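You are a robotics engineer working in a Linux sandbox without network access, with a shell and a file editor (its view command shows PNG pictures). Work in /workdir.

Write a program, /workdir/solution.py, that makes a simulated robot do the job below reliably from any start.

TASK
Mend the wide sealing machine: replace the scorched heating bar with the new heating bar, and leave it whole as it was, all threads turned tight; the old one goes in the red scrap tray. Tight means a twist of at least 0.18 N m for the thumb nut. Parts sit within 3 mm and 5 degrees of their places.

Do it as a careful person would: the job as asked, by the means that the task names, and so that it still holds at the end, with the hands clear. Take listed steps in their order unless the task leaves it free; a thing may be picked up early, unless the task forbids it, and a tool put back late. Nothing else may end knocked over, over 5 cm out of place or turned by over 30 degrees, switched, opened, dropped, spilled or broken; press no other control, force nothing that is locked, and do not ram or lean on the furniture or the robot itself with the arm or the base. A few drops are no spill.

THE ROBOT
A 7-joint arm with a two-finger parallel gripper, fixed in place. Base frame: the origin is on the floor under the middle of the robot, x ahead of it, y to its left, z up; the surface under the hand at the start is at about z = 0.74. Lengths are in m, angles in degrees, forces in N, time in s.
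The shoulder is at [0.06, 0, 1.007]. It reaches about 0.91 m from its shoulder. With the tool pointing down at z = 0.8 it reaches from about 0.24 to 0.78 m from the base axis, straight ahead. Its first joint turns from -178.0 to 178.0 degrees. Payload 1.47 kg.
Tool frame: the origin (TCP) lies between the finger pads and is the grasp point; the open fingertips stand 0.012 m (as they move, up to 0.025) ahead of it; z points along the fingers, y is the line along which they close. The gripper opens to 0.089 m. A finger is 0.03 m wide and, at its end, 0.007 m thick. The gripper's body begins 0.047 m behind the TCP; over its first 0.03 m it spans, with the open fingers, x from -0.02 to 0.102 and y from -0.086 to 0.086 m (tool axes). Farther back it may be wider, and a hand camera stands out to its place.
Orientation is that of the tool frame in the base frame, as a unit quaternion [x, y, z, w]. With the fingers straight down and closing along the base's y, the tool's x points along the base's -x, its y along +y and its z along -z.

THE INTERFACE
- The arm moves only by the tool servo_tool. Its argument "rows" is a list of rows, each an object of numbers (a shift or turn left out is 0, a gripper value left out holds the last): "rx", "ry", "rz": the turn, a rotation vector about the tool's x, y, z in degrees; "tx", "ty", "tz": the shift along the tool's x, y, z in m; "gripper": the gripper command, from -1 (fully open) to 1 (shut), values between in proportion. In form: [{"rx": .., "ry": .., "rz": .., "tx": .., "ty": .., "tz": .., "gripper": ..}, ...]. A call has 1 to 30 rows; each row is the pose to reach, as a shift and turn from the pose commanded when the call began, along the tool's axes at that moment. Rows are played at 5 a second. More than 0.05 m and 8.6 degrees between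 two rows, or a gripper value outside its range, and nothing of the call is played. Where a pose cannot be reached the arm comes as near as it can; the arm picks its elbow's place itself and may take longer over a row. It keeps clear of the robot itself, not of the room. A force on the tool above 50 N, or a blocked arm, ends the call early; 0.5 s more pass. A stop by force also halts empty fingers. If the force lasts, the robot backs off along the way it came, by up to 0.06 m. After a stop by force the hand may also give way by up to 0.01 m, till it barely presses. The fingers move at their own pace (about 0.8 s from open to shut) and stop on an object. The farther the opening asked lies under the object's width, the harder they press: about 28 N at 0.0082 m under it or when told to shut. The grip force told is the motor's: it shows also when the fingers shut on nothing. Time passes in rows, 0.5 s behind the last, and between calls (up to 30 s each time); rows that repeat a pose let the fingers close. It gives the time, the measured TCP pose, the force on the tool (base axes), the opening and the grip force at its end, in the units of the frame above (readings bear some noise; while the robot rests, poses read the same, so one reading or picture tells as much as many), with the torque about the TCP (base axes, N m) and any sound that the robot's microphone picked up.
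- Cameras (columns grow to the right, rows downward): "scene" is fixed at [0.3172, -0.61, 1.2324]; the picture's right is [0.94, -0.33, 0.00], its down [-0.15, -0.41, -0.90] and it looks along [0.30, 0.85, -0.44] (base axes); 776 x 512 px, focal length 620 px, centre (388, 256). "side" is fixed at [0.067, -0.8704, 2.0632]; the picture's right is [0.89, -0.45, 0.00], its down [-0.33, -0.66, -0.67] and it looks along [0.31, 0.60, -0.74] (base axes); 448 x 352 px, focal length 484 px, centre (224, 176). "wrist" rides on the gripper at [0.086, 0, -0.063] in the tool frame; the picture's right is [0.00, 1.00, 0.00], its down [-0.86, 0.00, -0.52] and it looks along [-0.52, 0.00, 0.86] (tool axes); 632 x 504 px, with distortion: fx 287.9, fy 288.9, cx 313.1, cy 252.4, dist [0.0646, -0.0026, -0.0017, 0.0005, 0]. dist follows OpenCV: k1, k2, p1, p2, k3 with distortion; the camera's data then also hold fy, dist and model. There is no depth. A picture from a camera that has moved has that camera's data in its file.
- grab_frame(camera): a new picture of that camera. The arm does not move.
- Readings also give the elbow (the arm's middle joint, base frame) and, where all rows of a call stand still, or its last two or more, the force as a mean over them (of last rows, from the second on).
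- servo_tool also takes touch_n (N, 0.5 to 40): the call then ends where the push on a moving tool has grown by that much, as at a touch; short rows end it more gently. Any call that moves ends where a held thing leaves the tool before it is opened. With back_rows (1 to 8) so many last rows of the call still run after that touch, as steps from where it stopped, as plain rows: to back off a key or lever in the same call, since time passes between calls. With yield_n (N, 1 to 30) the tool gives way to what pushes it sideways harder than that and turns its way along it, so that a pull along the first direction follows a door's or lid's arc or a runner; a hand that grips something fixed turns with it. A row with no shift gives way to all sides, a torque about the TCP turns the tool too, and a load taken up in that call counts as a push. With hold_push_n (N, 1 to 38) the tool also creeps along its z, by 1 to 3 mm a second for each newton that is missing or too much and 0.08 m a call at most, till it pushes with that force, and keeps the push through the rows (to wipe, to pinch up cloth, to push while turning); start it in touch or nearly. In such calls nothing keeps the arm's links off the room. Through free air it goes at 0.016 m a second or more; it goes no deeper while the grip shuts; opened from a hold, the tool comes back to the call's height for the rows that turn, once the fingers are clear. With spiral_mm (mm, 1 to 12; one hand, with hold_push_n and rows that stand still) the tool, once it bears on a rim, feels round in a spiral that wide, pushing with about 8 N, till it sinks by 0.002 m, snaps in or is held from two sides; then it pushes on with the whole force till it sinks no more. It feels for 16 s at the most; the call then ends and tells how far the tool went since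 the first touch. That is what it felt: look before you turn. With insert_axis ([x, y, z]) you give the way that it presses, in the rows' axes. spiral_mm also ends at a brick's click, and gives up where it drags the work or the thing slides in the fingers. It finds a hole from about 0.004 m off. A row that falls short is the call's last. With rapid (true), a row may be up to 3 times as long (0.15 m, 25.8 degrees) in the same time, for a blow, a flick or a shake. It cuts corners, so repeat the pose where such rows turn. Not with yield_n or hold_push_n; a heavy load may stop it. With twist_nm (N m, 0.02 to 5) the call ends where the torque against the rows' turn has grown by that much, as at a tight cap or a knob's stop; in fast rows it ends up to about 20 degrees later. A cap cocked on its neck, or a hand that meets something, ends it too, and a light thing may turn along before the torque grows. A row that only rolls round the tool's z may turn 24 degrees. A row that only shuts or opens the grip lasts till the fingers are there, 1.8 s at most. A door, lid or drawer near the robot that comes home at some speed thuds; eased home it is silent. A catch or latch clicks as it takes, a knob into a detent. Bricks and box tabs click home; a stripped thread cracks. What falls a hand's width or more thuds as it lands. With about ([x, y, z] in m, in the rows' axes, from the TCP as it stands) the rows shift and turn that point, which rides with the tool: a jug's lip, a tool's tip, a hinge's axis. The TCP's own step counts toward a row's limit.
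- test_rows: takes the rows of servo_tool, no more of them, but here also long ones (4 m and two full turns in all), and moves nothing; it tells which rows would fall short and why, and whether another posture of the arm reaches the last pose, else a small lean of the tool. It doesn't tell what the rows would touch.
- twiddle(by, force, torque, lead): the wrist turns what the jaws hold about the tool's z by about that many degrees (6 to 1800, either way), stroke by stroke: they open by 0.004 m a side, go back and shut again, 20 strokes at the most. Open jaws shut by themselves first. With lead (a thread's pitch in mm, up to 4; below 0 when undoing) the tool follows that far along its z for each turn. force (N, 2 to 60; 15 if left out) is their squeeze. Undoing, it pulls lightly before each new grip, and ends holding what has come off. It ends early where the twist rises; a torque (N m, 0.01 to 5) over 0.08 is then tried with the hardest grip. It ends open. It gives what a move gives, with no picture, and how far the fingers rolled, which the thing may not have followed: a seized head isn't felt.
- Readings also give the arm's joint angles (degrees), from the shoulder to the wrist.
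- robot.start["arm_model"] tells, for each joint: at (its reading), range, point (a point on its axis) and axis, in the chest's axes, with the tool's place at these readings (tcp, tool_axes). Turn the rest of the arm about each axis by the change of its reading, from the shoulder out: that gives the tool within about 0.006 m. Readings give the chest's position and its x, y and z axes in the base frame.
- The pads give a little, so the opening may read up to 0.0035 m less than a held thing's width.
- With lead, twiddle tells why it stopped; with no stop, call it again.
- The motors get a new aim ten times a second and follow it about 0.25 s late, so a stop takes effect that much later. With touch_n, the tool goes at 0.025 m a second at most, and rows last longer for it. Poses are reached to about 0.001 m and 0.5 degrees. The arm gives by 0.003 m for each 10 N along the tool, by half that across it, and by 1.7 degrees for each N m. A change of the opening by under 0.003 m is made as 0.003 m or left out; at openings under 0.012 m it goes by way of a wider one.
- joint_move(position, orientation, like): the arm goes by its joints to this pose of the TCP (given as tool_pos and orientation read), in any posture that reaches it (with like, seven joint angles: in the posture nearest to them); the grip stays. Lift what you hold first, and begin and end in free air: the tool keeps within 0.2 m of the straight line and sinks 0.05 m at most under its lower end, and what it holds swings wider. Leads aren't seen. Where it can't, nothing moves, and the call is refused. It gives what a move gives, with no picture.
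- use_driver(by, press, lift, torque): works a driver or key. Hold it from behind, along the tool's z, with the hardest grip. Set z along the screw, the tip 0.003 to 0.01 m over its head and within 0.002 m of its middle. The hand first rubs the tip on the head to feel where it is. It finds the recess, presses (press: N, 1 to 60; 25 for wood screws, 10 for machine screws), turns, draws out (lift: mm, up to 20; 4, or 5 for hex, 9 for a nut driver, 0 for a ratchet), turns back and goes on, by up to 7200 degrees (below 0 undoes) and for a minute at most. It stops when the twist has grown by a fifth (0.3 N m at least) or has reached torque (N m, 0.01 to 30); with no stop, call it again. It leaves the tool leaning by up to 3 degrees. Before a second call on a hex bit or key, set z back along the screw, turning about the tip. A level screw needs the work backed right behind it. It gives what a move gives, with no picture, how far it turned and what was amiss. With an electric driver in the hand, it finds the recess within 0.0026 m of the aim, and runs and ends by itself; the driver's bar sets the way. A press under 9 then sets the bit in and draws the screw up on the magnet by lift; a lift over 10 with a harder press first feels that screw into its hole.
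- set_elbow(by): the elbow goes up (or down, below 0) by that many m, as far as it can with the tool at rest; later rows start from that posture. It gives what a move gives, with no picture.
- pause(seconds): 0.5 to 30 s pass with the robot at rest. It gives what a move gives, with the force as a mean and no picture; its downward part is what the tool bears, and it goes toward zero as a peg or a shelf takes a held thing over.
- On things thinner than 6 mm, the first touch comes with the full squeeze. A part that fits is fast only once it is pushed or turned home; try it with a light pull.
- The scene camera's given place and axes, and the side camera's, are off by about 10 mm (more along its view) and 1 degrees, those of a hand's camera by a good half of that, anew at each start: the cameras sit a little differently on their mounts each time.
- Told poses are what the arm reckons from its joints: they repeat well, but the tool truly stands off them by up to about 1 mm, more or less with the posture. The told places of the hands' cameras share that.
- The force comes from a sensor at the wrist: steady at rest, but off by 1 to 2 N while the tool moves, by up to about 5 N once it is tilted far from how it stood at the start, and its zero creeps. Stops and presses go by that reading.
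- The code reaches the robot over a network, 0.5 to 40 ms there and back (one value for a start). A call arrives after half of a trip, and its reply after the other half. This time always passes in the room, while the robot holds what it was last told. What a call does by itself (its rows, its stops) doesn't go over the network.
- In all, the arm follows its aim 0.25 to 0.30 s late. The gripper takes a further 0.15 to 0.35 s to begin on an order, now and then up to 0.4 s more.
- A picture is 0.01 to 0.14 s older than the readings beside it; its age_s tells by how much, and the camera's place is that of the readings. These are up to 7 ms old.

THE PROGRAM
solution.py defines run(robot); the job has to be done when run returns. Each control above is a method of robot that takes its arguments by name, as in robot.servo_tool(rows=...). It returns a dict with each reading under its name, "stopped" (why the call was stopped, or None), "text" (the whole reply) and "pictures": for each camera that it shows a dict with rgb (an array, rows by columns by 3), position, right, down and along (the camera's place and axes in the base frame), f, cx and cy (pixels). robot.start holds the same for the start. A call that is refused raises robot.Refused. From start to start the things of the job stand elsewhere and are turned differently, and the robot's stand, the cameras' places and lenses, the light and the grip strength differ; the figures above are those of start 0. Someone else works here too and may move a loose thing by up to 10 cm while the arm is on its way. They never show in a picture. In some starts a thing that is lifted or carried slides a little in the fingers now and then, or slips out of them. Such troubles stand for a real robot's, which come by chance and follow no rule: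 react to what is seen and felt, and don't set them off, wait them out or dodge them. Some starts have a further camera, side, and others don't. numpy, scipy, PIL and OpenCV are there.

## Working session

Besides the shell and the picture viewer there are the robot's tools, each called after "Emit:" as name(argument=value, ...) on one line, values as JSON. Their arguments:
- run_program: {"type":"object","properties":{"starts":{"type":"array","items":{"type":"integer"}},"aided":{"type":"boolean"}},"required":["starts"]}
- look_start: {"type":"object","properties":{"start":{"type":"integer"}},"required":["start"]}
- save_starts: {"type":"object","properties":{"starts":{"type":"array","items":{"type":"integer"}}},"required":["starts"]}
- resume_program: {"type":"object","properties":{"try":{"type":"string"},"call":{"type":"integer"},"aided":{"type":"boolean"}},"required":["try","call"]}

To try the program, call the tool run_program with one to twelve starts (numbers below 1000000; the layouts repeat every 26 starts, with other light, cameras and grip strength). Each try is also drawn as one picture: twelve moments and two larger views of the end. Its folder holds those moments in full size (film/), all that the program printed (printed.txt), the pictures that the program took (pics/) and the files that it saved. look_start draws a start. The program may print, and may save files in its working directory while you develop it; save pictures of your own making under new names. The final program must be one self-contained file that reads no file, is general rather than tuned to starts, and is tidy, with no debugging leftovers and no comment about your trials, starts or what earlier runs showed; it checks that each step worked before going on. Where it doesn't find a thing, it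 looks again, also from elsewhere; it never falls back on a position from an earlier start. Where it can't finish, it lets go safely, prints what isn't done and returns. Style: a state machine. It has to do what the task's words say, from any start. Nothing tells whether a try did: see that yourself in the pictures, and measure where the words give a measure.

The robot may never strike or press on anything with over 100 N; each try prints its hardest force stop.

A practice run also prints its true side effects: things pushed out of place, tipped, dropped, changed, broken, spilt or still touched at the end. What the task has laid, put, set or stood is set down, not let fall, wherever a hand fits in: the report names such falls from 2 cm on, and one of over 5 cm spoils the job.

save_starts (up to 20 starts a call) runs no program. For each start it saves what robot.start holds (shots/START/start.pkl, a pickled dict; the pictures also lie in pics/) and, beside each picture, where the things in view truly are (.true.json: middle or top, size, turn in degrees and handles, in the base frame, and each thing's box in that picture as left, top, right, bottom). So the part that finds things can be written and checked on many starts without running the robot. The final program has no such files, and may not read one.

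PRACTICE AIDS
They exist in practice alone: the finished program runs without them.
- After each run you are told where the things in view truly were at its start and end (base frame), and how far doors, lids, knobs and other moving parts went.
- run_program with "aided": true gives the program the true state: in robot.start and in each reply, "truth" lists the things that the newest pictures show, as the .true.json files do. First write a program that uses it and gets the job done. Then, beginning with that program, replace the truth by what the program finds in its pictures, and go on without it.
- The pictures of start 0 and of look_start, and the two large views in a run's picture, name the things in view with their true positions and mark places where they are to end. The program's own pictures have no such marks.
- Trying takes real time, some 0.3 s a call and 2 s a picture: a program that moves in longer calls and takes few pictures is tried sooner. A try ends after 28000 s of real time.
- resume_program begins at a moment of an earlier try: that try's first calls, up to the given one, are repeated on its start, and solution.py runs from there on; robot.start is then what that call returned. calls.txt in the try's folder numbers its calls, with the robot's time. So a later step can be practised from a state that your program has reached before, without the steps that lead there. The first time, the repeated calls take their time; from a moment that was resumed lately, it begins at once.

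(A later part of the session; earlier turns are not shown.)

Emit:
run_program(starts=[101,102,103,104,105,106,107,108,109,110,111,112], aided=true)

```text
start 101: the program ran to its end; ended at 1112 s after 568 calls; force stops 0; side effects: none; picture: runs/026_start101/film.png
truly, at the start (base frame, m): new heating bar middle [0.544, -0.14, 0.758], turned 6.0 degrees; thumb nut middle [0.63, 0.298, 0.817], turned -90.0 degrees; thumb nut middle [0.63, 0.062, 0.817], turned -90.0 degrees; scorched heating bar middle [0.63, 0.18, 0.801], turned -90.0 degrees; scrap tray top [0.69, 0.45, 0.744], turned -90.0 degrees; soy cracker pack middle [0.579, -0.253, 0.767], turned -16.0 degrees; soy cracker pack middle [0.579, -0.334, 0.767], turned -53.0 degrees; bar rest middle [0.621, -0.143, 0.746], turned -18.0 degrees; shrimp cracker pack middle [0.66, -0.253, 0.767], turned 95.0 degrees; seaweed cracker pack middle [0.66, -0.334, 0.767], turned 58.0 degrees; seaweed cracker pack middle [0.579, -0.415, 0.767], turned -90.0 degrees
truly, at the end (base frame, m): new heating bar middle [0.631, 0.18, 0.801], turned 90.0 degrees; thumb nut middle [0.63, 0.298, 0.817], turned 23.0 degrees; thumb nut middle [0.63, 0.062, 0.817], turned -8.0 degrees; scorched heating bar middle [0.69, 0.451, 0.75], turned -1.0 degrees; scrap tray top [0.69, 0.45, 0.744], turned -90.0 degrees; press bar middle [0.749, 0.18, 0.908], turned to 100.0 degrees (shut 0.0, open 100.0); leaflet middle [0.892, 0.11, 0.873], turned -94.0 degrees; red scrap tray middle [0.69, 0.45, 0.754], turned -90.0 degrees; bar rest middle [0.637, -0.161, 0.746], turned -14.0 degrees
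truly, parts that move: press bar turns from 0 (shut) to 100 (open) degrees: 100 at the start, 100 to 100 on the way, 100 at the end
DROP 90 park_nut [-0.105 -0.077  0.12 ]
park_nut: the held thing has left the fingers
DROP 189 scrap_old_bar [-0.085  0.035  0.146]
scrap_old_bar: the held thing has left the fingers
DROP 222 scrap_old_bar [-0.026  0.266  0.142]
scrap_old_bar: the held thing has left the fingers
DROP 264 seat_new_bar [-0.122 -0.324  0.128]
seat_new_bar: the held thing has left the fingers
DROP 282 seat_new_bar [-0.113 -0.156  0.141]
seat_new_bar: the held thing has left the fingers
take_nut: a thumb nut has gone from its place
DROP 357 start_nut [-0.048 -0.096  0.121]
start_nut: the held thing has left the fingers
DROP 395 start_nut [-0.016 -0.111  0.12 ]
start_nut: the held thing has left the fingers
Thumb nut 1 is tight at 0.37 N m.
take_nut: a thumb nut has gone from its place
Thumb nut 2 is tight at 0.38 N m.
Done: the old bar is in the scrap tray, the new one is in its place, and both nuts are tight.
real 1475 calls 568 sim 1112.2

start 102: the program ran to its end; ended at 1276 s after 640 calls; force stops 0; side effects: none; picture: runs/026_start102/film.png
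truly, at the start (base frame, m): new heating bar middle [0.666, -0.226, 0.746], turned 2.0 degrees; thumb nut middle [0.63, 0.098, 0.817], turned -90.0 degrees; thumb nut middle [0.63, -0.138, 0.817], turned -90.0 degrees; scorched heating bar middle [0.63, -0.02, 0.801], turned -90.0 degrees; scrap tray top [0.69, 0.25, 0.744], turned -90.0 degrees; press bar middle [0.749, -0.02, 0.908], turned to 100.0 degrees (shut 0.0, open 100.0)
truly, at the end (base frame, m): new heating bar middle [0.63, -0.019, 0.801], turned 90.0 degrees; thumb nut middle [0.63, 0.098, 0.817], turned -70.0 degrees; thumb nut middle [0.63, -0.138, 0.817], turned 121.0 degrees; scorched heating bar middle [0.69, 0.252, 0.75], turned 1.0 degrees; scrap tray top [0.69, 0.25, 0.744], turned -90.0 degrees; press bar middle [0.749, -0.02, 0.908], turned to 100.0 degrees (shut 0.0, open 100.0); red scrap tray middle [0.69, 0.25, 0.754], turned -90.0 degrees; bar rest middle [0.68, -0.295, 0.746], turned 0.0 degrees; leaflet middle [0.978, 0.098, 0.873], turned -89.0 degrees
truly, parts that move: press bar turns from 0 (shut) to 100 (open) degrees: 100 at the start, 100 to 100 on the way, 100 at the end
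DROP 85 park_nut [-0.11  -0.069  0.121]
park_nut: the held thing has left the fingers
DROP 203 seat_new_bar [-0.084 -0.208  0.141]
seat_new_bar: the held thing has left the fingers
take_bar: the heating bar isn't where it was
DROP 235 seat_new_bar [-0.105 -0.094  0.142]
seat_new_bar: the held thing has left the fingers
take_bar: the fingers have no good hold on what they were to take
take_bar: the fingers have no good hold on what they were to take
take_bar: the fingers have no good hold on what they were to take
take_nut: a thumb nut has gone from its place
park_nut: the held thing has left the fingers
DROP 409 start_nut [-0.    -0.118  0.12 ]
start_nut: the held thing has left the fingers
DROP 474 start_nut [-0.    -0.118  0.119]
start_nut: the held thing has left the fingers
Thumb nut 1 is tight at 0.35 N m.
Thumb nut 2 is tight at 0.39 N m.
Done: the old bar is in the scrap tray, the new one is in its place, and both nuts are tight.
real 1686 calls 640 sim 1275.7

start 103: the program ran to its end; ended at 1505 s after 757 calls; force stops 0; side effects: none; picture: runs/026_start103/film.png
truly, at the start (base frame, m): new heating bar middle [0.602, -0.171, 0.758], turned -166.0 degrees; thumb nut middle [0.63, 0.198, 0.817], turned -90.0 degrees; thumb nut middle [0.63, -0.038, 0.817], turned -90.0 degrees; scorched heating bar middle [0.63, 0.08, 0.801], turned -90.0 degrees; scrap tray top [0.69, 0.35, 0.744], turned -90.0 degrees; soy cracker pack middle [0.579, -0.353, 0.767], turned -16.0 degrees; soy cracker pack middle [0.579, -0.434, 0.767], turned -53.0 degrees; shrimp cracker pack middle [0.66, -0.353, 0.767], turned 95.0 degrees
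truly, at the end (base frame, m): new heating bar middle [0.63, 0.081, 0.801], turned -90.0 degrees; thumb nut middle [0.63, -0.038, 0.817], turned -82.0 degrees; thumb nut middle [0.1, 0.162, 0.056], turned 87.0 degrees; scorched heating bar middle [0.689, 0.346, 0.75], turned 1.0 degrees; scrap tray top [0.69, 0.35, 0.744], turned -90.0 degrees; red scrap tray middle [0.69, 0.35, 0.754], turned -90.0 degrees
truly, parts that move: press bar turns from 0 (shut) to 100 (open) degrees: 100 at the start, 100 to 100 on the way, 100 at the end
DROP 84 park_nut [-0.104 -0.077  0.121]
park_nut: the held thing has left the fingers
move_nut: the fingers have no good hold on what they were to take
DROP 227 scrap_old_bar [-0.083  0.035  0.142]
scrap_old_bar: the held thing has left the fingers
DROP 249 scrap_old_bar [-0.105 -0.035  0.142]
scrap_old_bar: the held thing has left the fingers
DROP 305 seat_new_bar [-0.105 -0.035  0.141]
seat_new_bar: the held thing has left the fingers
DROP 325 seat_new_bar [0.    0.035 0.141]
seat_new_bar: the held thing has left the fingers
lower_new_bar: the new bar isn't home
take_nut: a thumb nut has gone from its place
DROP 422 start_nut [-0.046 -0.097  0.12 ]
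start_nut: the held thing has left the fingers
DROP 489 start_nut [ 0.001 -0.118  0.12 ]
start_nut: the held thing has left the fingers
Thumb nut 1 is tight at 0.39 N m.
take_nut: a thumb nut has gone from its place
find_nut: a thumb nut wasn't found
find_nut: a thumb nut wasn't found
find_nut: a thumb nut wasn't found
^^^^^^^^^^^^
  File "solution.py", line 939, in search
    view = self.look_over(spot)
  File "solution.py", line 931, in look_over
    return self.look()
           ~~~~~~~~~^^
  File "solution.py", line 922, in look
    return View(self.arm.picture(), self.mount, self.table_colour)
                ~~~~~~~~~~~~~~~~^^
  File "solution.py", line 181, in picture
    picture = self.robot.grab_frame(camera="wrist")["pictures"]["wrist"]
              ~~~~~~~~~~~~~~~~~~~~~^^^^^^^^^^^^^^^^
  File "solution.py", line 1628, in grab_frame
    if _tm.time()-s.t0>_LIMIT: raise RuntimeError('dev time limit')
                               ^^^^^^^^^^^^^^^^^^^^^^^^^^^^^^^^^^^^
RuntimeError: dev time limit

real 2401 calls 757 sim 1504.8

start 104: the program ran to its end; ended at 741 s after 332 calls; force stops 0; side effects: none; picture: runs/026_start104/film.png
truly, at the start (base frame, m): new heating bar middle [0.53, -0.106, 0.746], turned -8.0 degrees; thumb nut middle [0.53, 0.198, 0.817], turned -90.0 degrees; thumb nut middle [0.53, -0.038, 0.817], turned -90.0 degrees; scorched heating bar middle [0.53, 0.08, 0.801], turned -90.0 degrees; scrap tray top [0.59, 0.35, 0.744], turned -90.0 degrees; press bar middle [0.649, 0.08, 0.908], turned to 100.0 degrees (shut 0.0, open 100.0)
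truly, at the end (base frame, m): new heating bar middle [0.48, 0.08, 0.746], turned -90.0 degrees; thumb nut middle [0.414, 0.157, 0.752], turned -127.0 degrees; thumb nut middle [0.405, 0.013, 0.75], turned -112.0 degrees; scorched heating bar middle [0.591, 0.352, 0.75], turned 1.0 degrees; scrap tray top [0.59, 0.35, 0.744], turned -90.0 degrees; red scrap tray middle [0.59, 0.35, 0.754], turned -90.0 degrees; press bar middle [0.649, 0.08, 0.908], turned to 100.0 degrees (shut 0.0, open 100.0); leaflet middle [0.861, 0.031, 0.873], turned -86.0 degrees
truly, parts that move: press bar turns from 0 (shut) to 100 (open) degrees: 100 at the start, 100 to 100 on the way, 100 at the end
DROP 87 park_nut [-0.111 -0.07   0.121]
park_nut: the held thing has left the fingers
DROP 180 scrap_old_bar [-0.106  0.035  0.142]
scrap_old_bar: the held thing has left the fingers
DROP 218 scrap_old_bar [0.024 0.267 0.139]
scrap_old_bar: the held thing has left the fingers
DROP 259 seat_new_bar [ 0.059 -0.195  0.145]
seat_new_bar: the held thing has left the fingers
DROP 279 seat_new_bar [-0.023 -0.06   0.141]
seat_new_bar: the held thing has left the fingers
take_bar: the new bar lies face down
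take_bar: the new bar lies face down
take_bar: the new bar lies face down
take_bar: the new bar lies face down
take_bar: the new bar lies face down
take_bar: the new bar lies face down
take_bar: the new bar lies face down
take_bar: the new bar lies face down
Not done: the new bar on the studs; both thumb nuts tight; the last inspection
real 1132 calls 332 sim 741.2

start 105: the program ran to its end; ended at 683 s after 380 calls; force stops 0; side effects: seal nut on the floor; picture: runs/026_start105/film.png
truly, at the start (base frame, m): new heating bar middle [0.598, -0.202, 0.758], turned -29.0 degrees; thumb nut middle [0.53, 0.198, 0.817], turned -90.0 degrees; thumb nut middle [0.53, -0.038, 0.817], turned -90.0 degrees; scorched heating bar middle [0.53, 0.08, 0.801], turned -90.0 degrees; scrap tray top [0.59, 0.35, 0.744], turned -90.0 degrees; press bar middle [0.649, 0.08, 0.908], turned to 100.0 degrees (shut 0.0, open 100.0); red scrap tray middle [0.59, 0.35, 0.754], turned -90.0 degrees
truly, at the end (base frame, m): new heating bar middle [0.53, 0.081, 0.801], turned -90.0 degrees; thumb nut middle [0.296, 0.137, 0.754], turned -68.0 degrees; thumb nut middle [0.322, -1.364, 0.038], turned 88.0 degrees; scorched heating bar middle [0.592, 0.348, 0.75], turned 1.0 degrees; scrap tray top [0.59, 0.35, 0.744], turned -90.0 degrees; press bar middle [0.649, 0.08, 0.908], turned to 100.0 degrees (shut 0.0, open 100.0); bar rest middle [0.58, -0.195, 0.746], turned 0.0 degrees; leaflet middle [0.849, 0.007, 0.873], turned -93.0 degrees; shrimp cracker pack middle [0.56, -0.353, 0.767], turned 95.0 degrees; soy cracker pack middle [0.479, -0.353, 0.767], turned -16.0 degrees; soy cracker pack middle [0.641, -0.353, 0.767], turned -154.0 degrees
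truly, parts that move: press bar turns from 0 (shut) to 100 (open) degrees: 100 at the start, 100 to 100 on the way, 100 at the end
DROP 82 park_nut [-0.11 -0.07  0.12]
park_nut: the held thing has left the fingers
DROP 176 scrap_old_bar [-0.105 -0.034  0.142]
scrap_old_bar: the held thing has left the fingers
DROP 221 seat_new_bar [-0.105 -0.01   0.146]
seat_new_bar: the held thing has left the fingers
take_bar: the held thing has left the fingers
DROP 257 seat_new_bar [ 0.    -0.024  0.142]
seat_new_bar: the held thing has left the fingers
take_bar: the held thing has left the fingers
take_nut: a thumb nut has gone from its place
DROP 345 start_nut [-0.109 -0.069  0.121]
start_nut: the held thing has left the fingers
DROP 377 start_nut [ 0.001 -0.117  0.12 ]
start_nut: the held thing has left the fingers
Not done: both thumb nuts tight; the last inspection
real 1004 calls 380 sim 682.7

start 106: the program ran to its end; ended at 1070 s after 549 calls; force stops 0; side effects: none; picture: runs/026_start106/film.png
truly, at the start (base frame, m): new heating bar middle [0.553, -0.216, 0.755], turned -148.0 degrees; thumb nut middle [0.53, 0.148, 0.817], turned -90.0 degrees; thumb nut middle [0.53, -0.088, 0.817], turned -90.0 degrees; scorched heating bar middle [0.53, 0.03, 0.801], turned -90.0 degrees; scrap tray top [0.59, 0.3, 0.744], turned -90.0 degrees; press bar middle [0.649, 0.03, 0.908], turned to 100.0 degrees (shut 0.0, open 100.0); red scrap tray middle [0.59, 0.3, 0.754], turned -90.0 degrees
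truly, at the end (base frame, m): new heating bar middle [0.53, 0.03, 0.801], turned -90.0 degrees; thumb nut middle [0.53, 0.148, 0.817], turned -69.0 degrees; thumb nut middle [0.53, -0.088, 0.817], turned -90.0 degrees; scorched heating bar middle [0.59, 0.304, 0.75], turned -1.0 degrees; scrap tray top [0.59, 0.3, 0.744], turned -90.0 degrees; press bar middle [0.649, 0.03, 0.908], turned to 100.0 degrees (shut 0.0, open 100.0); leaflet middle [0.881, -0.019, 0.873], turned -91.0 degrees; red scrap tray middle [0.59, 0.3, 0.754], turned -90.0 degrees; bar rest middle [0.587, -0.248, 0.746], turned 8.0 degrees
truly, parts that move: press bar turns from 0 (shut) to 100 (open) degrees: 100 at the start, 100 to 100 on the way, 100 at the end
DROP 79 park_nut [-0.07  -0.117  0.12 ]
park_nut: the held thing has left the fingers
DROP 181 scrap_old_bar [-0.026  0.27   0.142]
scrap_old_bar: the held thing has left the fingers
take_bar: the heating bar isn't where it was
DROP 211 scrap_old_bar [-0.068  0.259  0.145]
scrap_old_bar: the held thing has left the fingers
DROP 253 seat_new_bar [-0.051 -0.219  0.141]
seat_new_bar: the held thing has left the fingers
DROP 283 seat_new_bar [-0.084 -0.218  0.141]
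seat_new_bar: the held thing has left the fingers
DROP 326 start_nut [-0.017 -0.111  0.12 ]
start_nut: the held thing has left the fingers
DROP 378 start_nut [-0.154  0.03   0.12 ]
start_nut: the held thing has left the fingers
Thumb nut 1 is tight at 0.34 N m.
Thumb nut 2 is tight at 0.34 N m.
Done: the old bar is in the scrap tray, the new one is in its place, and both nuts are tight.
real 1455 calls 549 sim 1069.5

start 107: the program ran to its end; ended at 1018 s after 532 calls; force stops 0; side effects: none; picture: runs/026_start107/film.png
truly, at the start (base frame, m): new heating bar middle [0.496, -0.249, 0.758], turned 160.0 degrees; thumb nut middle [0.53, 0.148, 0.817], turned -90.0 degrees; thumb nut middle [0.53, -0.088, 0.817], turned -90.0 degrees; scorched heating bar middle [0.53, 0.03, 0.801], turned -90.0 degrees; scrap tray top [0.59, 0.3, 0.744], turned -90.0 degrees; press bar middle [0.649, 0.03, 0.908], turned to 100.0 degrees (shut 0.0, open 100.0); leaflet middle [0.778, -0.036, 0.873], turned -90.0 degrees; bar rest middle [0.58, -0.242, 0.746], turned 0.0 degrees
truly, at the end (base frame, m): new heating bar middle [0.53, 0.03, 0.801], turned -90.0 degrees; thumb nut middle [0.53, 0.148, 0.817], turned 22.0 degrees; thumb nut middle [0.53, -0.088, 0.817], turned -178.0 degrees; scorched heating bar middle [0.592, 0.302, 0.75], turned 1.0 degrees; scrap tray top [0.59, 0.3, 0.744], turned -90.0 degrees; press bar middle [0.649, 0.03, 0.908], turned to 100.0 degrees (shut 0.0, open 100.0); leaflet middle [0.778, -0.036, 0.873], turned -90.0 degrees; red scrap tray middle [0.59, 0.3, 0.754], turned -90.0 degrees; bar rest middle [0.58, -0.242, 0.746], turned 0.0 degrees
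truly, parts that move: press bar turns from 0 (shut) to 100 (open) degrees: 100 at the start, 100 to 100 on the way, 100 at the end
DROP 81 park_nut [-0.071 -0.118  0.121]
park_nut: the held thing has left the fingers
DROP 226 seat_new_bar [-0.    -0.041  0.14 ]
seat_new_bar: the held thing has left the fingers
take_nut: a thumb nut has gone from its place
DROP 302 start_nut [-0.001 -0.118  0.12 ]
start_nut: the held thing has left the fingers
DROP 340 start_nut [-0.11  -0.075  0.107]
start_nut: the held thing has left the fingers
Thumb nut 1 is tight at 0.36 N m.
take_nut: a thumb nut has gone from its place
Thumb nut 2 is tight at 0.36 N m.
Done: the old bar is in the scrap tray, the new one is in its place, and both nuts are tight.
real 1413 calls 532 sim 1018.4

start 108: the program ran to its end; ended at 883 s after 414 calls; force stops 0; side effects: seal nut on the floor; picture: runs/026_start108/film.png
truly, at the start (base frame, m): new heating bar middle [0.675, -0.254, 0.753], turned -21.0 degrees; thumb nut middle [0.63, 0.098, 0.817], turned -90.0 degrees; thumb nut middle [0.63, -0.138, 0.817], turned -90.0 degrees; scorched heating bar middle [0.63, -0.02, 0.801], turned -90.0 degrees; scrap tray top [0.69, 0.25, 0.744], turned -90.0 degrees; press bar middle [0.749, -0.02, 0.908], turned to 100.0 degrees (shut 0.0, open 100.0)
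truly, at the end (base frame, m): new heating bar middle [0.675, -0.254, 0.753], turned -21.0 degrees; thumb nut middle [0.63, 0.098, 0.817], turned -90.0 degrees; thumb nut middle [-0.17, -0.189, 0.014], turned -64.0 degrees; scorched heating bar middle [0.63, -0.02, 0.801], turned -90.0 degrees; scrap tray top [0.69, 0.25, 0.744], turned -90.0 degrees; red scrap tray middle [0.69, 0.25, 0.754], turned -90.0 degrees; press bar middle [0.749, -0.02, 0.908], turned to 100.0 degrees (shut 0.0, open 100.0)
truly, parts that move: press bar turns from 0 (shut) to 100 (open) degrees: 100 at the start, 100 to 100 on the way, 100 at the end
DROP 85 park_nut [-0.069 -0.118  0.121]
park_nut: the held thing has left the fingers
find_nut: a thumb nut wasn't found
find_nut: a thumb nut wasn't found
find_nut: a thumb nut wasn't found
find_nut: a thumb nut wasn't found
find_nut: a thumb nut wasn't found
find_nut: a thumb nut wasn't found
find_nut: a thumb nut wasn't found
find_nut: a thumb nut wasn't found
Not done: the old bar in the scrap tray; the new bar on the studs; both thumb nuts tight; the last inspection
real 1427 calls 414 sim 883.5

start 109: the program ran to its end; ended at 1079 s after 551 calls; force stops 0; side effects: none; picture: runs/026_start109/film.png
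truly, at the start (base frame, m): new heating bar middle [0.671, -0.013, 0.746], turned -6.0 degrees; thumb nut middle [0.63, 0.298, 0.817], turned -90.0 degrees; thumb nut middle [0.63, 0.062, 0.817], turned -90.0 degrees; scorched heating bar middle [0.63, 0.18, 0.801], turned -90.0 degrees; scrap tray top [0.69, 0.45, 0.744], turned -90.0 degrees; soy cracker pack middle [0.579, -0.253, 0.767], turned -16.0 degrees; soy cracker pack middle [0.579, -0.334, 0.767], turned -53.0 degrees; shrimp cracker pack middle [0.66, -0.253, 0.767], turned 95.0 degrees; bar rest middle [0.68, -0.095, 0.746], turned 0.0 degrees; seaweed cracker pack middle [0.66, -0.334, 0.767], turned 58.0 degrees; seaweed cracker pack middle [0.579, -0.415, 0.767], turned -90.0 degrees; soy cracker pack middle [0.741, -0.253, 0.767], turned -154.0 degrees; soy cracker pack middle [0.66, -0.415, 0.767], turned 21.0 degrees; seaweed cracker pack middle [0.741, -0.334, 0.767], turned 169.0 degrees
truly, at the end (base frame, m): new heating bar middle [0.63, 0.18, 0.801], turned -90.0 degrees; thumb nut middle [0.63, 0.298, 0.817], turned -68.0 degrees; thumb nut middle [0.63, 0.062, 0.817], turned 121.0 degrees; scorched heating bar middle [0.69, 0.451, 0.75], turned 0.0 degrees; scrap tray top [0.69, 0.45, 0.744], turned -90.0 degrees; press bar middle [0.749, 0.18, 0.908], turned to 100.0 degrees (shut 0.0, open 100.0); leaflet middle [0.968, 0.273, 0.873], turned -89.0 degrees; red scrap tray middle [0.69, 0.45, 0.754], turned -90.0 degrees; bar rest middle [0.68, -0.095, 0.746], turned 0.0 degrees
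truly, parts that move: press bar turns from 0 (shut) to 100 (open) degrees: 100 at the start, 100 to 100 on the way, 100 at the end
DROP 91 park_nut [-0.093 -0.09   0.12 ]
park_nut: the held thing has left the fingers
DROP 216 scrap_old_bar [-0.086  0.035  0.145]
scrap_old_bar: the held thing has left the fingers
DROP 237 scrap_old_bar [-0.026  0.271  0.146]
scrap_old_bar: the held thing has left the fingers
DROP 278 seat_new_bar [ 0.065 -0.196  0.119]
seat_new_bar: the held thing has left the fingers
DROP 296 seat_new_bar [-0.051 -0.199  0.145]
seat_new_bar: the held thing has left the fingers
DROP 342 start_nut [-0.049 -0.069  0.12 ]
start_nut: the held thing has left the fingers
DROP 379 start_nut [-0.11  -0.069  0.095]
start_nut: the held thing has left the fingers
Thumb nut 1 is tight at 0.39 N m.
Thumb nut 2 is tight at 0.33 N m.
Done: the old bar is in the scrap tray, the new one is in its place, and both nuts are tight.
real 1447 calls 551 sim 1078.9

start 110: the program ran to its end; ended at 838 s after 430 calls; force stops 0; side effects: none; picture: runs/026_start110/film.png
truly, at the start (base frame, m): new heating bar middle [0.61, -0.149, 0.75], turned -133.0 degrees; thumb nut middle [0.53, 0.198, 0.817], turned -90.0 degrees; thumb nut middle [0.53, -0.038, 0.817], turned -90.0 degrees; scorched heating bar middle [0.53, 0.08, 0.801], turned -90.0 degrees; scrap tray top [0.59, 0.35, 0.744], turned -90.0 degrees; red scrap tray middle [0.59, 0.35, 0.754], turned -90.0 degrees; press bar middle [0.649, 0.08, 0.908], turned to 100.0 degrees (shut 0.0, open 100.0)
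truly, at the end (base frame, m): new heating bar middle [0.531, 0.081, 0.801], turned -90.0 degrees; thumb nut middle [0.441, 0.083, 0.75], turned -135.0 degrees; thumb nut middle [0.002, -0.173, 0.056], turned -85.0 degrees; scorched heating bar middle [0.588, 0.349, 0.75], turned 179.0 degrees; scrap tray top [0.59, 0.35, 0.744], turned -90.0 degrees; press bar middle [0.649, 0.08, 0.908], turned to 100.0 degrees (shut 0.0, open 100.0); red scrap tray middle [0.59, 0.35, 0.754], turned -90.0 degrees; bar rest middle [0.58, -0.196, 0.746], turned 1.0 degrees
truly, parts that move: press bar turns from 0 (shut) to 100 (open) degrees: 100 at the start, 100 to 100 on the way, 100 at the end
DROP 83 park_nut [-0.07  -0.117  0.121]
park_nut: the held thing has left the fingers
DROP 183 scrap_old_bar [-0.104  0.035  0.143]
scrap_old_bar: the held thing has left the fingers
DROP 216 scrap_old_bar [-0.1    0.033  0.14 ]
scrap_old_bar: the held thing has left the fingers
take_bar: the held thing has left the fingers
DROP 294 seat_new_bar [-0.1   -0.206  0.146]
seat_new_bar: the held thing has left the fingers
take_bar: the held thing has left the fingers
seat_new_bar: the held thing has left the fingers
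take_nut: a thumb nut has gone from its place
DROP 427 start_nut [-0.11   0.005  0.12 ]
start_nut: the held thing has left the fingers
Not done: both thumb nuts tight; the last inspection
real 1354 calls 430 sim 838.2

start 111: the program ran to its end; ended at 865 s after 405 calls; force stops 0; side effects: none; picture: runs/026_start111/film.png
truly, at the start (base frame, m): new heating bar middle [0.722, -0.069, 0.756], turned 166.0 degrees; thumb nut middle [0.63, 0.298, 0.817], turned -90.0 degrees; thumb nut middle [0.63, 0.062, 0.817], turned -90.0 degrees; scorched heating bar middle [0.63, 0.18, 0.801], turned -90.0 degrees; scrap tray top [0.69, 0.45, 0.744], turned -90.0 degrees; press bar middle [0.749, 0.18, 0.908], turned to 100.0 degrees (shut 0.0, open 100.0); soy cracker pack middle [0.579, -0.253, 0.767], turned -16.0 degrees; bar rest middle [0.68, -0.095, 0.746], turned 0.0 degrees
truly, at the end (base frame, m): new heating bar middle [0.722, -0.069, 0.756], turned 166.0 degrees; thumb nut middle [0.63, 0.298, 0.817], turned -90.0 degrees; thumb nut middle [0.184, 0.036, 0.059], turned -2.0 degrees; scorched heating bar middle [0.63, 0.18, 0.801], turned -90.0 degrees; scrap tray top [0.69, 0.45, 0.744], turned -90.0 degrees; red scrap tray middle [0.69, 0.45, 0.754], turned -90.0 degrees; press bar middle [0.749, 0.18, 0.908], turned to 100.0 degrees (shut 0.0, open 100.0)
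truly, parts that move: press bar turns from 0 (shut) to 100 (open) degrees: 100 at the start, 100 to 100 on the way, 100 at the end
DROP 90 park_nut [-0.07  -0.117  0.12 ]
park_nut: the held thing has left the fingers
find_nut: a thumb nut wasn't found
find_nut: a thumb nut wasn't found
find_nut: a thumb nut wasn't found
  joint_move refused 234 it found no way there; nothing moved
find_nut: a thumb nut wasn't found
  joint_move refused 274 it found no way there; nothing moved
find_nut: a thumb nut wasn't found
  joint_move refused 312 it found no way there; nothing moved
find_nut: a thumb nut wasn't found
  joint_move refused 352 it found no way there; nothing moved
find_nut: a thumb nut wasn't found
  joint_move refused 388 it found no way there; nothing moved
find_nut: a thumb nut wasn't found
Not done: the old bar in the scrap tray; the new bar on the studs; both thumb nuts tight; the last inspection
real 1505 calls 405 sim 865.4

start 112: the program ran to its end; ended at 1267 s after 657 calls; force stops 0; side effects: seal bar old was dropped, not set down; picture: runs/026_start112/film.png
truly, at the start (base frame, m): new heating bar middle [0.677, -0.077, 0.758], turned 7.0 degrees; thumb nut middle [0.63, 0.298, 0.817], turned -90.0 degrees; thumb nut middle [0.63, 0.062, 0.817], turned -90.0 degrees; scorched heating bar middle [0.63, 0.18, 0.801], turned -90.0 degrees; scrap tray top [0.69, 0.45, 0.744], turned -90.0 degrees; press bar middle [0.749, 0.18, 0.908], turned to 100.0 degrees (shut 0.0, open 100.0)
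truly, at the end (base frame, m): new heating bar middle [0.631, 0.18, 0.801], turned 90.0 degrees; thumb nut middle [0.63, 0.298, 0.817], turned -133.0 degrees; thumb nut middle [0.63, 0.062, 0.817], turned -69.0 degrees; scorched heating bar middle [0.689, 0.463, 0.75], turned -4.0 degrees; scrap tray top [0.691, 0.462, 0.744], turned -94.0 degrees; press bar middle [0.749, 0.18, 0.908], turned to 100.0 degrees (shut 0.0, open 100.0); leaflet middle [0.978, 0.204, 0.873], turned -91.0 degrees; bar rest middle [0.68, -0.095, 0.746], turned 0.0 degrees; red scrap tray middle [0.691, 0.462, 0.754], turned -94.0 degrees
truly, parts that move: press bar turns from 0 (shut) to 100 (open) degrees: 100 at the start, 100 to 100 on the way, 100 at the end
DROP 89 park_nut [-0.104 -0.076  0.121]
park_nut: the held thing has left the fingers
  joint_move refused 114 it found no way there; nothing moved
DROP 227 scrap_old_bar [-0.105  0.252  0.144]
scrap_old_bar: the held thing has left the fingers
DROP 253 scrap_old_bar [0.015 0.282 0.143]
scrap_old_bar: the held thing has left the fingers
DROP 297 seat_new_bar [-0.104 -0.117  0.143]
seat_new_bar: the held thing has left the fingers
DROP 328 seat_new_bar [-0.     0.036  0.11 ]
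seat_new_bar: the held thing has left the fingers
DROP 366 start_nut [-0.109  0.001  0.12 ]
start_nut: the held thing has left the fingers
  joint_move refused 399 it found no way there; nothing moved
find_nut: a thumb nut wasn't found
DROP 473 start_nut [-0.016 -0.1    0.121]
start_nut: the held thing has left the fingers
Thumb nut 1 is tight at 0.34 N m.
take_nut: a thumb nut has gone from its place
Thumb nut 2 is tight at 0.35 N m.
Done: the old bar is in the scrap tray, the new one is in its place, and both nuts are tight.
real 1679 calls 657 sim 1267.4
```

```bash
cd /workdir; ls; wc -l src/*.py; cat mk.sh
```

```text
__pycache__
cal0.py
cal1.py
cal2.py
col.py
crop.py
d1.py
d2.py
dump.py
e1.py
e2.py
e3.py
e4.py
e5.py
e6.py
ed.py
explib.py
fb.py
hk_stop.py
jt.py
jt2.py
jt3.py
jt4.py
lg.py
lib.py
mk.sh
mont.py
mv.py
op.py
p1.py
p2.py
p3.py
p4.py
p5.py
p6.py
pics
pl.py
rs.py
runs
sh.py
shots
snug.py
solution.py
src
src_v1
src_v2
src_v3
src_v4
start0
t1.py
t2.py
t3.py
t4.py
t5.py
t6.py
t7.py
t8.py
t9.py
t_col.py
t_nut.py
t_nut2.py
t_park.py
t_sl.py
t_tum.py
t_tum2.py
tr.py
v
vis0.py
x1.py
z_stress.py
  306 src/a_base.py
  495 src/b_vision.py
  809 src/c_job.py
   79 src/z_dev.py
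 1689 total
#!/bin/bash
cd /workdir; cat src/a_base.py src/b_vision.py src/c_job.py > lib.py; cat lib.py src/z_dev.py "$@" > solution.py; python3 -m py_compile solution.py
```

```bash
cd /workdir; cat src/a_base.py
```

```text
"""Replace the scorched heating bar of the wide sealing machine.

A state machine: find the machine, calibrate the hand camera on its thumb nuts, undo and park the nuts,
lay the old bar in the scrap tray, set the new bar on the studs, run the nuts down tight, inspect.
A thing that has been moved or has slipped is looked for and taken again; a fallen nut is stood upright.
Lengths are in m, angles in degrees, forces in N, all in the base frame unless said otherwise.
"""
from collections import Counter
from contextlib import suppress
from dataclasses import dataclass, field, replace
from itertools import product

import cv2
import numpy as np
from scipy.ndimage import gaussian_filter1d
from scipy.optimize import least_squares
from scipy.spatial.transform import Rotation

UP = np.array([0.0, 0.0, 1.0])
TABLE_GUESS = 0.74

# The parts.
BAR_LENGTH, BAR_WIDTH, BAR_HEIGHT = 0.260, 0.024, 0.012
HOLE_OFFSET, HOLE_RADIUS, SLEEVE_OFFSET = 0.118, 0.00385, 0.100
SLEEVE_THICKNESS, BEVEL = 0.0003, 0.00015
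NUT_RADIUS, NUT_HEIGHT, BORE_RADIUS = 0.0135, 0.020, 0.0032
COLLAR_RADIUS, COLLAR_HEIGHT, PITCH, THREAD = 0.008, 0.006, 0.001, 0.006
NUT_LEAN, LEANING_RISE = 46.0, 0.0125    # a nut that rests on the rims of collar and knob: its tilt, its middle's height
TRAY_LENGTH, TRAY_WIDTH, TRAY_RIM, TRAY_FLOOR = 0.300, 0.100, 0.028, 0.004

# The machine: heights over the table, and its outline from the middle of the heating bar.
DECK, SEAT, STUD_TIP, NUT_TOP, PRESS_TOP = 0.052, 0.055, 0.079, 0.087, 0.190
FRONT, PRESS_FRONT, REAR, HALF_WIDTH = -0.035, 0.090, 0.115, 0.150

# The robot.
SHOULDER = np.array([0.06, 0.0, 1.007])
ARM_LENGTH, WRIST_STEP, HAND_LENGTH, NEAREST, WRIST_LIMIT = 0.638, 0.076, 0.247, 0.22, 172.0
FULL_OPENING, FINGERTIP, FINGER_WIDTH = 0.089, 0.025, 0.030
CAMERA = np.array([0.0862, 0.0, -0.063])
HAND_CORNERS = np.array([[0.11, 0.0, -0.06]] + [[x, y, -0.06] for x in (-0.04, 0.04) for y in (-0.08, 0.08)])

# The way of working.
NUT_GRIP = 0.0095            # TCP over the top of a held nut
BAR_GRIP = 0.0155            # TCP over the top of a held bar
BAR_OFFSET = 0.035           # grip this far from the bar's middle: one hole is then under the camera
NUT_PINCH = np.array([0.002, 0.0, 0.0225])    # the middle of a nut that is being turned over, in the tool's axes
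PARKING = -0.11              # loose nuts stand this far behind the bar's place
NUT_OPENING, BAR_OPENING = 0.037, 0.033
NUT_CARRY = STUD_TIP + 0.012    # the underside of a carried nut over the table
BAR_CARRY = STUD_TIP + 0.035    # that of a carried bar, with room for it to droop
SWING_HEIGHT = TABLE_GUESS + 0.36    # here the hand has room to swing while the arm changes its posture
TIGHT, TIGHT_ENOUGH = 0.32, 0.24    # N m: the twist aimed at, and the least taken if the pads slip sooner


class Failed(Exception):
    """A step can't be finished."""


def unit(vector):
    return vector / np.linalg.norm(vector)


def level(angle):
    """The level unit vector with this heading."""
    return np.array([np.cos(np.radians(angle)), np.sin(np.radians(angle)), 0.0])


def heading(vector):
    return np.degrees(np.arctan2(vector[1], vector[0]))


def wrap(angle):
    return (angle + 180.0) % 360.0 - 180.0


def gap(a, b):
    """The level distance between two points."""
    return float(np.linalg.norm((np.asarray(a) - b)[:2]))


def turn_matrix(vector):
    return Rotation.from_rotvec(vector, degrees=True).as_matrix()


def turn_vector(matrix):
    return Rotation.from_matrix(matrix).as_rotvec(degrees=True)


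def wrist_angle(position, yaw):
    """Roughly the last joint's angle with the fingers down at this place and yaw."""
    return 180.0 + heading(position - SHOULDER) - yaw


def wrist_yaws(position, yaw, margin=0.0):
    """The unwrapped values of a yaw that the last joint allows at this place."""
    return [y for y in yaw % 360.0 + np.array([-360.0, 0.0, 360.0]) if abs(wrist_angle(position, y)) < WRIST_LIMIT - margin]


def within_reach(position):
    """The nearest place at the same height that the arm reaches with the fingers down."""
    reach = WRIST_STEP + np.sqrt(ARM_LENGTH ** 2 - (position[2] + HAND_LENGTH - SHOULDER[2]) ** 2)
    outward = level(heading(position - SHOULDER))
    distance = gap(position, SHOULDER)
    return position + outward * (np.clip(distance, NEAREST, reach) - distance)


# ---------------------------------------------------------------------------------------------- the arm

@dataclass(frozen=True)
class Pose:
    """A tool pose: fingers down, leant (a rotation vector), then turned by yaw (unwrapped; at 0 the camera is towards the robot)."""
    position: np.ndarray
    yaw: float
    lean: np.ndarray = field(default_factory=lambda: np.zeros(3))

    @classmethod
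    def from_axes(cls, position, axes, near_yaw):
        normal = np.cross(-UP, axes[:, 2])
        sine = np.linalg.norm(normal)
        lean = normal / max(sine, 1e-12) * np.degrees(np.arctan2(sine, -axes[2, 2]))
        yaw = heading(-(turn_matrix(-lean) @ axes)[:, 0])
        return cls(np.array(position, float), near_yaw + wrap(yaw - near_yaw), turn_matrix(-UP * yaw) @ lean)

    @classmethod
    def tipped(cls, position, yaw, tip):
        """A pose leant about the fingers' closing line; a tip above 0 raises the camera."""
        return cls(position, yaw, np.array([0.0, tip, 0.0]))

    @property
    def axes(self):
        return turn_matrix(UP * self.yaw) @ turn_matrix(self.lean) @ np.diag([-1.0, 1.0, -1.0])

    @property
    def overreach(self):
        """How far the pose lies beyond the arm's reach; below 0 if within it."""
        fingers = self.axes[:, 2]
        wrist = self.position - HAND_LENGTH * fingers - SHOULDER
        return np.linalg.norm(wrist - WRIST_STEP * unit(wrist - (wrist @ fingers) * fingers)) - ARM_LENGTH

    def reachable(self):
        """The pose, with the fingers leant outwards as far as it takes to reach it."""
        pose = self
        for _ in range(12):
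            if pose.overreach > 0:
                pose = pose.turned(2.0 * level(heading(self.position - SHOULDER) - 90), self.position)
        return pose

    def shifted(self, shift):
        return replace(self, position=self.position + shift)

    def at_height(self, z):
        return self.shifted(UP * (z - self.position[2]))

    def raised(self, z):
        """The nearest pose at this height that the arm reaches."""
        return replace(self, position=within_reach(self.at_height(z).position)).reachable()

    def turned(self, rotation, about):
        """The pose after a turn (rotation vector) about a point."""
        matrix = turn_matrix(rotation)
        return Pose.from_axes(about + matrix @ (self.position - about), matrix @ self.axes, self.yaw + rotation[2])

    def towards(self, other, share):
        return Pose(self.position + share * (other.position - self.position),
                    self.yaw + share * (other.yaw - self.yaw), self.lean + share * (other.lean - self.lean))


class Arm:
    """Moves in base-frame poses, and keeps track of the pose that the robot was last told."""

    def __init__(self, robot):
        self.robot = robot
        self.reply = robot.start
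        self.offset, self.pictures = np.zeros(3), 0
        self.aim = self.pose
        self.holding = False
        self.slipped = False

    def picture(self):
        """A picture of the hand camera. Its told place also trims the constant offset of the tool's readings."""
        picture = self.robot.grab_frame(camera="wrist")["pictures"]["wrist"]
        self.pictures += 1
        change = (picture["position"] - self.pose.axes @ CAMERA - self.pose.position) / self.pictures
        self.offset = self.offset + change
        self.aim = self.aim.shifted(change)
        return picture

    @property
    def pose(self):
        position = self.reply["tool_pos"] + self.offset
        near_yaw = wrist_angle(position, self.reply["joint angles"][6])
        return Pose.from_axes(position, Rotation.from_quat(self.reply["orientation"]).as_matrix(), near_yaw)

    @property
    def twist(self):
        """The torque on the tool about the vertical; above 0 while it tightens a nut."""
        return self.reply["ft_torque"][2]

    @property
    def opening(self):
        return self.reply["grip_width"]

    @property
    def squeezing(self):
        return self.reply["finger_force"] > 3.0

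    @property
    def contorted(self):
        """Whether the elbow has swung out, or the first joint has wound round towards its end."""
        bearing = heading(self.pose.position - SHOULDER)
        return abs((self.reply["elbow"] - SHOULDER) @ level(bearing + 90)) > 0.1 or abs(self.reply["joint angles"][0] - bearing) > 70

    def straighten(self):
        """Rises, and changes to the posture with the elbow over the line from shoulder to hand."""
        self.glide(Pose(self.aim.position, self.aim.yaw).raised(SWING_HEIGHT))
        pose = self.pose
        like = [heading(pose.position - SHOULDER), 10.0, 0.0, 90.0, 0.0, 85.0, wrist_angle(pose.position, pose.yaw)]
        with suppress(self.robot.Refused):
            self.reply = self.robot.joint_move(position=(pose.position - self.offset).tolist(), like=np.round(like, 1).tolist(),
                                               orientation=Rotation.from_matrix(pose.axes).as_quat().tolist())
            self.aim = self.pose

    def play(self, steps, **options):
        """Plays (pose, opening or None) steps as the rows of one call; returns why it stopped, or None."""
        axes, width, rows = self.aim.axes, self.opening, []
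        for pose, opening in steps:
            values = np.r_[axes.T @ (pose.position - self.aim.position), turn_vector(axes.T @ pose.axes)]
            rows.append(dict(zip(("tx", "ty", "tz", "rx", "ry", "rz"), np.round(values, 6).tolist())))
            if opening is not None:
                rows[-1]["gripper"] = float(np.clip(1.0 - 2.0 * opening / FULL_OPENING, -1.0, 1.0))
        self.reply = self.robot.servo_tool(rows=rows, **options)
        stopped = self.reply["stopped"]
        self.aim = steps[-1][0]
        if stopped or "hold_push_n" in options or np.linalg.norm(self.aim.position - self.pose.position) > 0.015:
            self.aim = self.pose
        if self.holding and (self.opening < 0.008 or "left the tool" in (stopped or "")):
            self.holding, self.slipped = False, True
            raise Failed("the held thing has left the fingers")
        if self.holding and self.opening > width + 0.003:
            raise Failed("the held thing has been prised askew in the fingers")
        return stopped

    def glide(self, goal, step=0.04, opening=None, rest=1, **options):
        """A straight move, in as many calls as it takes; returns why it stopped, or None."""
        start = self.aim
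        turn = abs(goal.yaw - start.yaw) + np.linalg.norm(goal.lean - start.lean)
        count = int(max(1, np.ceil(np.linalg.norm(goal.position - start.position) / step), np.ceil(turn / 8.0)))
        steps = [(start.towards(goal, (i + 1) / count), opening) for i in range(count)] + [(goal, opening)] * rest
        for first in range(0, len(steps), 30):
            stopped = self.play(steps[first:first + 30], **options)
            if stopped:
                return stopped
        return None

    def is_at(self, goal):
        return np.linalg.norm(self.pose.position - goal.position) < 0.008 and abs(self.pose.yaw - goal.yaw) < 3

    def go(self, goal, step=0.04, opening=None):
        """A move through free air that has to arrive."""
        for _ in range(2):
            stopped = self.glide(goal, step, opening)
            if self.is_at(goal):
                self.aim = self.aim.towards(self.pose, 0.3)
                return
            if stopped and "force" in stopped:
                break
        raise Failed(f"the arm didn't get to {np.round(goal.position, 3)} ({stopped})")

    def travel(self, goal, height, opening, straighten=True):
        """Takes the empty hand up to a height, across, and down to the goal."""
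        over = goal.raised(max(height, goal.position[2]))
        if self.aim.position[2] < over.position[2] - 0.003:
            self.go(self.aim.raised(over.position[2]))
        self.glide(over, opening=opening)
        if straighten and self.contorted:
            self.straighten()
        if not self.is_at(over):
            self.go(over, opening=opening)
        if over.position[2] > goal.position[2] + 0.001:
            self.go(goal)

    def feel_to(self, goal, force, slack=0.0015):
        """A slow move that ends at a touch; tells whether the goal was reached."""
        for _ in range(3):
            before = self.pose.position
            stopped = self.glide(goal, step=0.004, touch_n=force)
            if not stopped or np.linalg.norm(self.pose.position - goal.position) < slack:
                return True
            if np.linalg.norm(self.pose.position - before) < 0.001:
                break
        return False

    def grips(self, width):
        return -0.0035 < self.opening - width < 0.0015

    def take(self, width):
        """Shuts the fingers on a loose thing of this width."""
        self.play([(self.aim, 0.0), (self.aim, None)])
        if not self.grips(width):
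            raise Failed("the fingers have no good hold on what they were to take")
        self.holding = True

    def release(self, opening):
        self.holding = self.slipped = False
        self.play([(self.aim, opening), (self.aim, None)])
```

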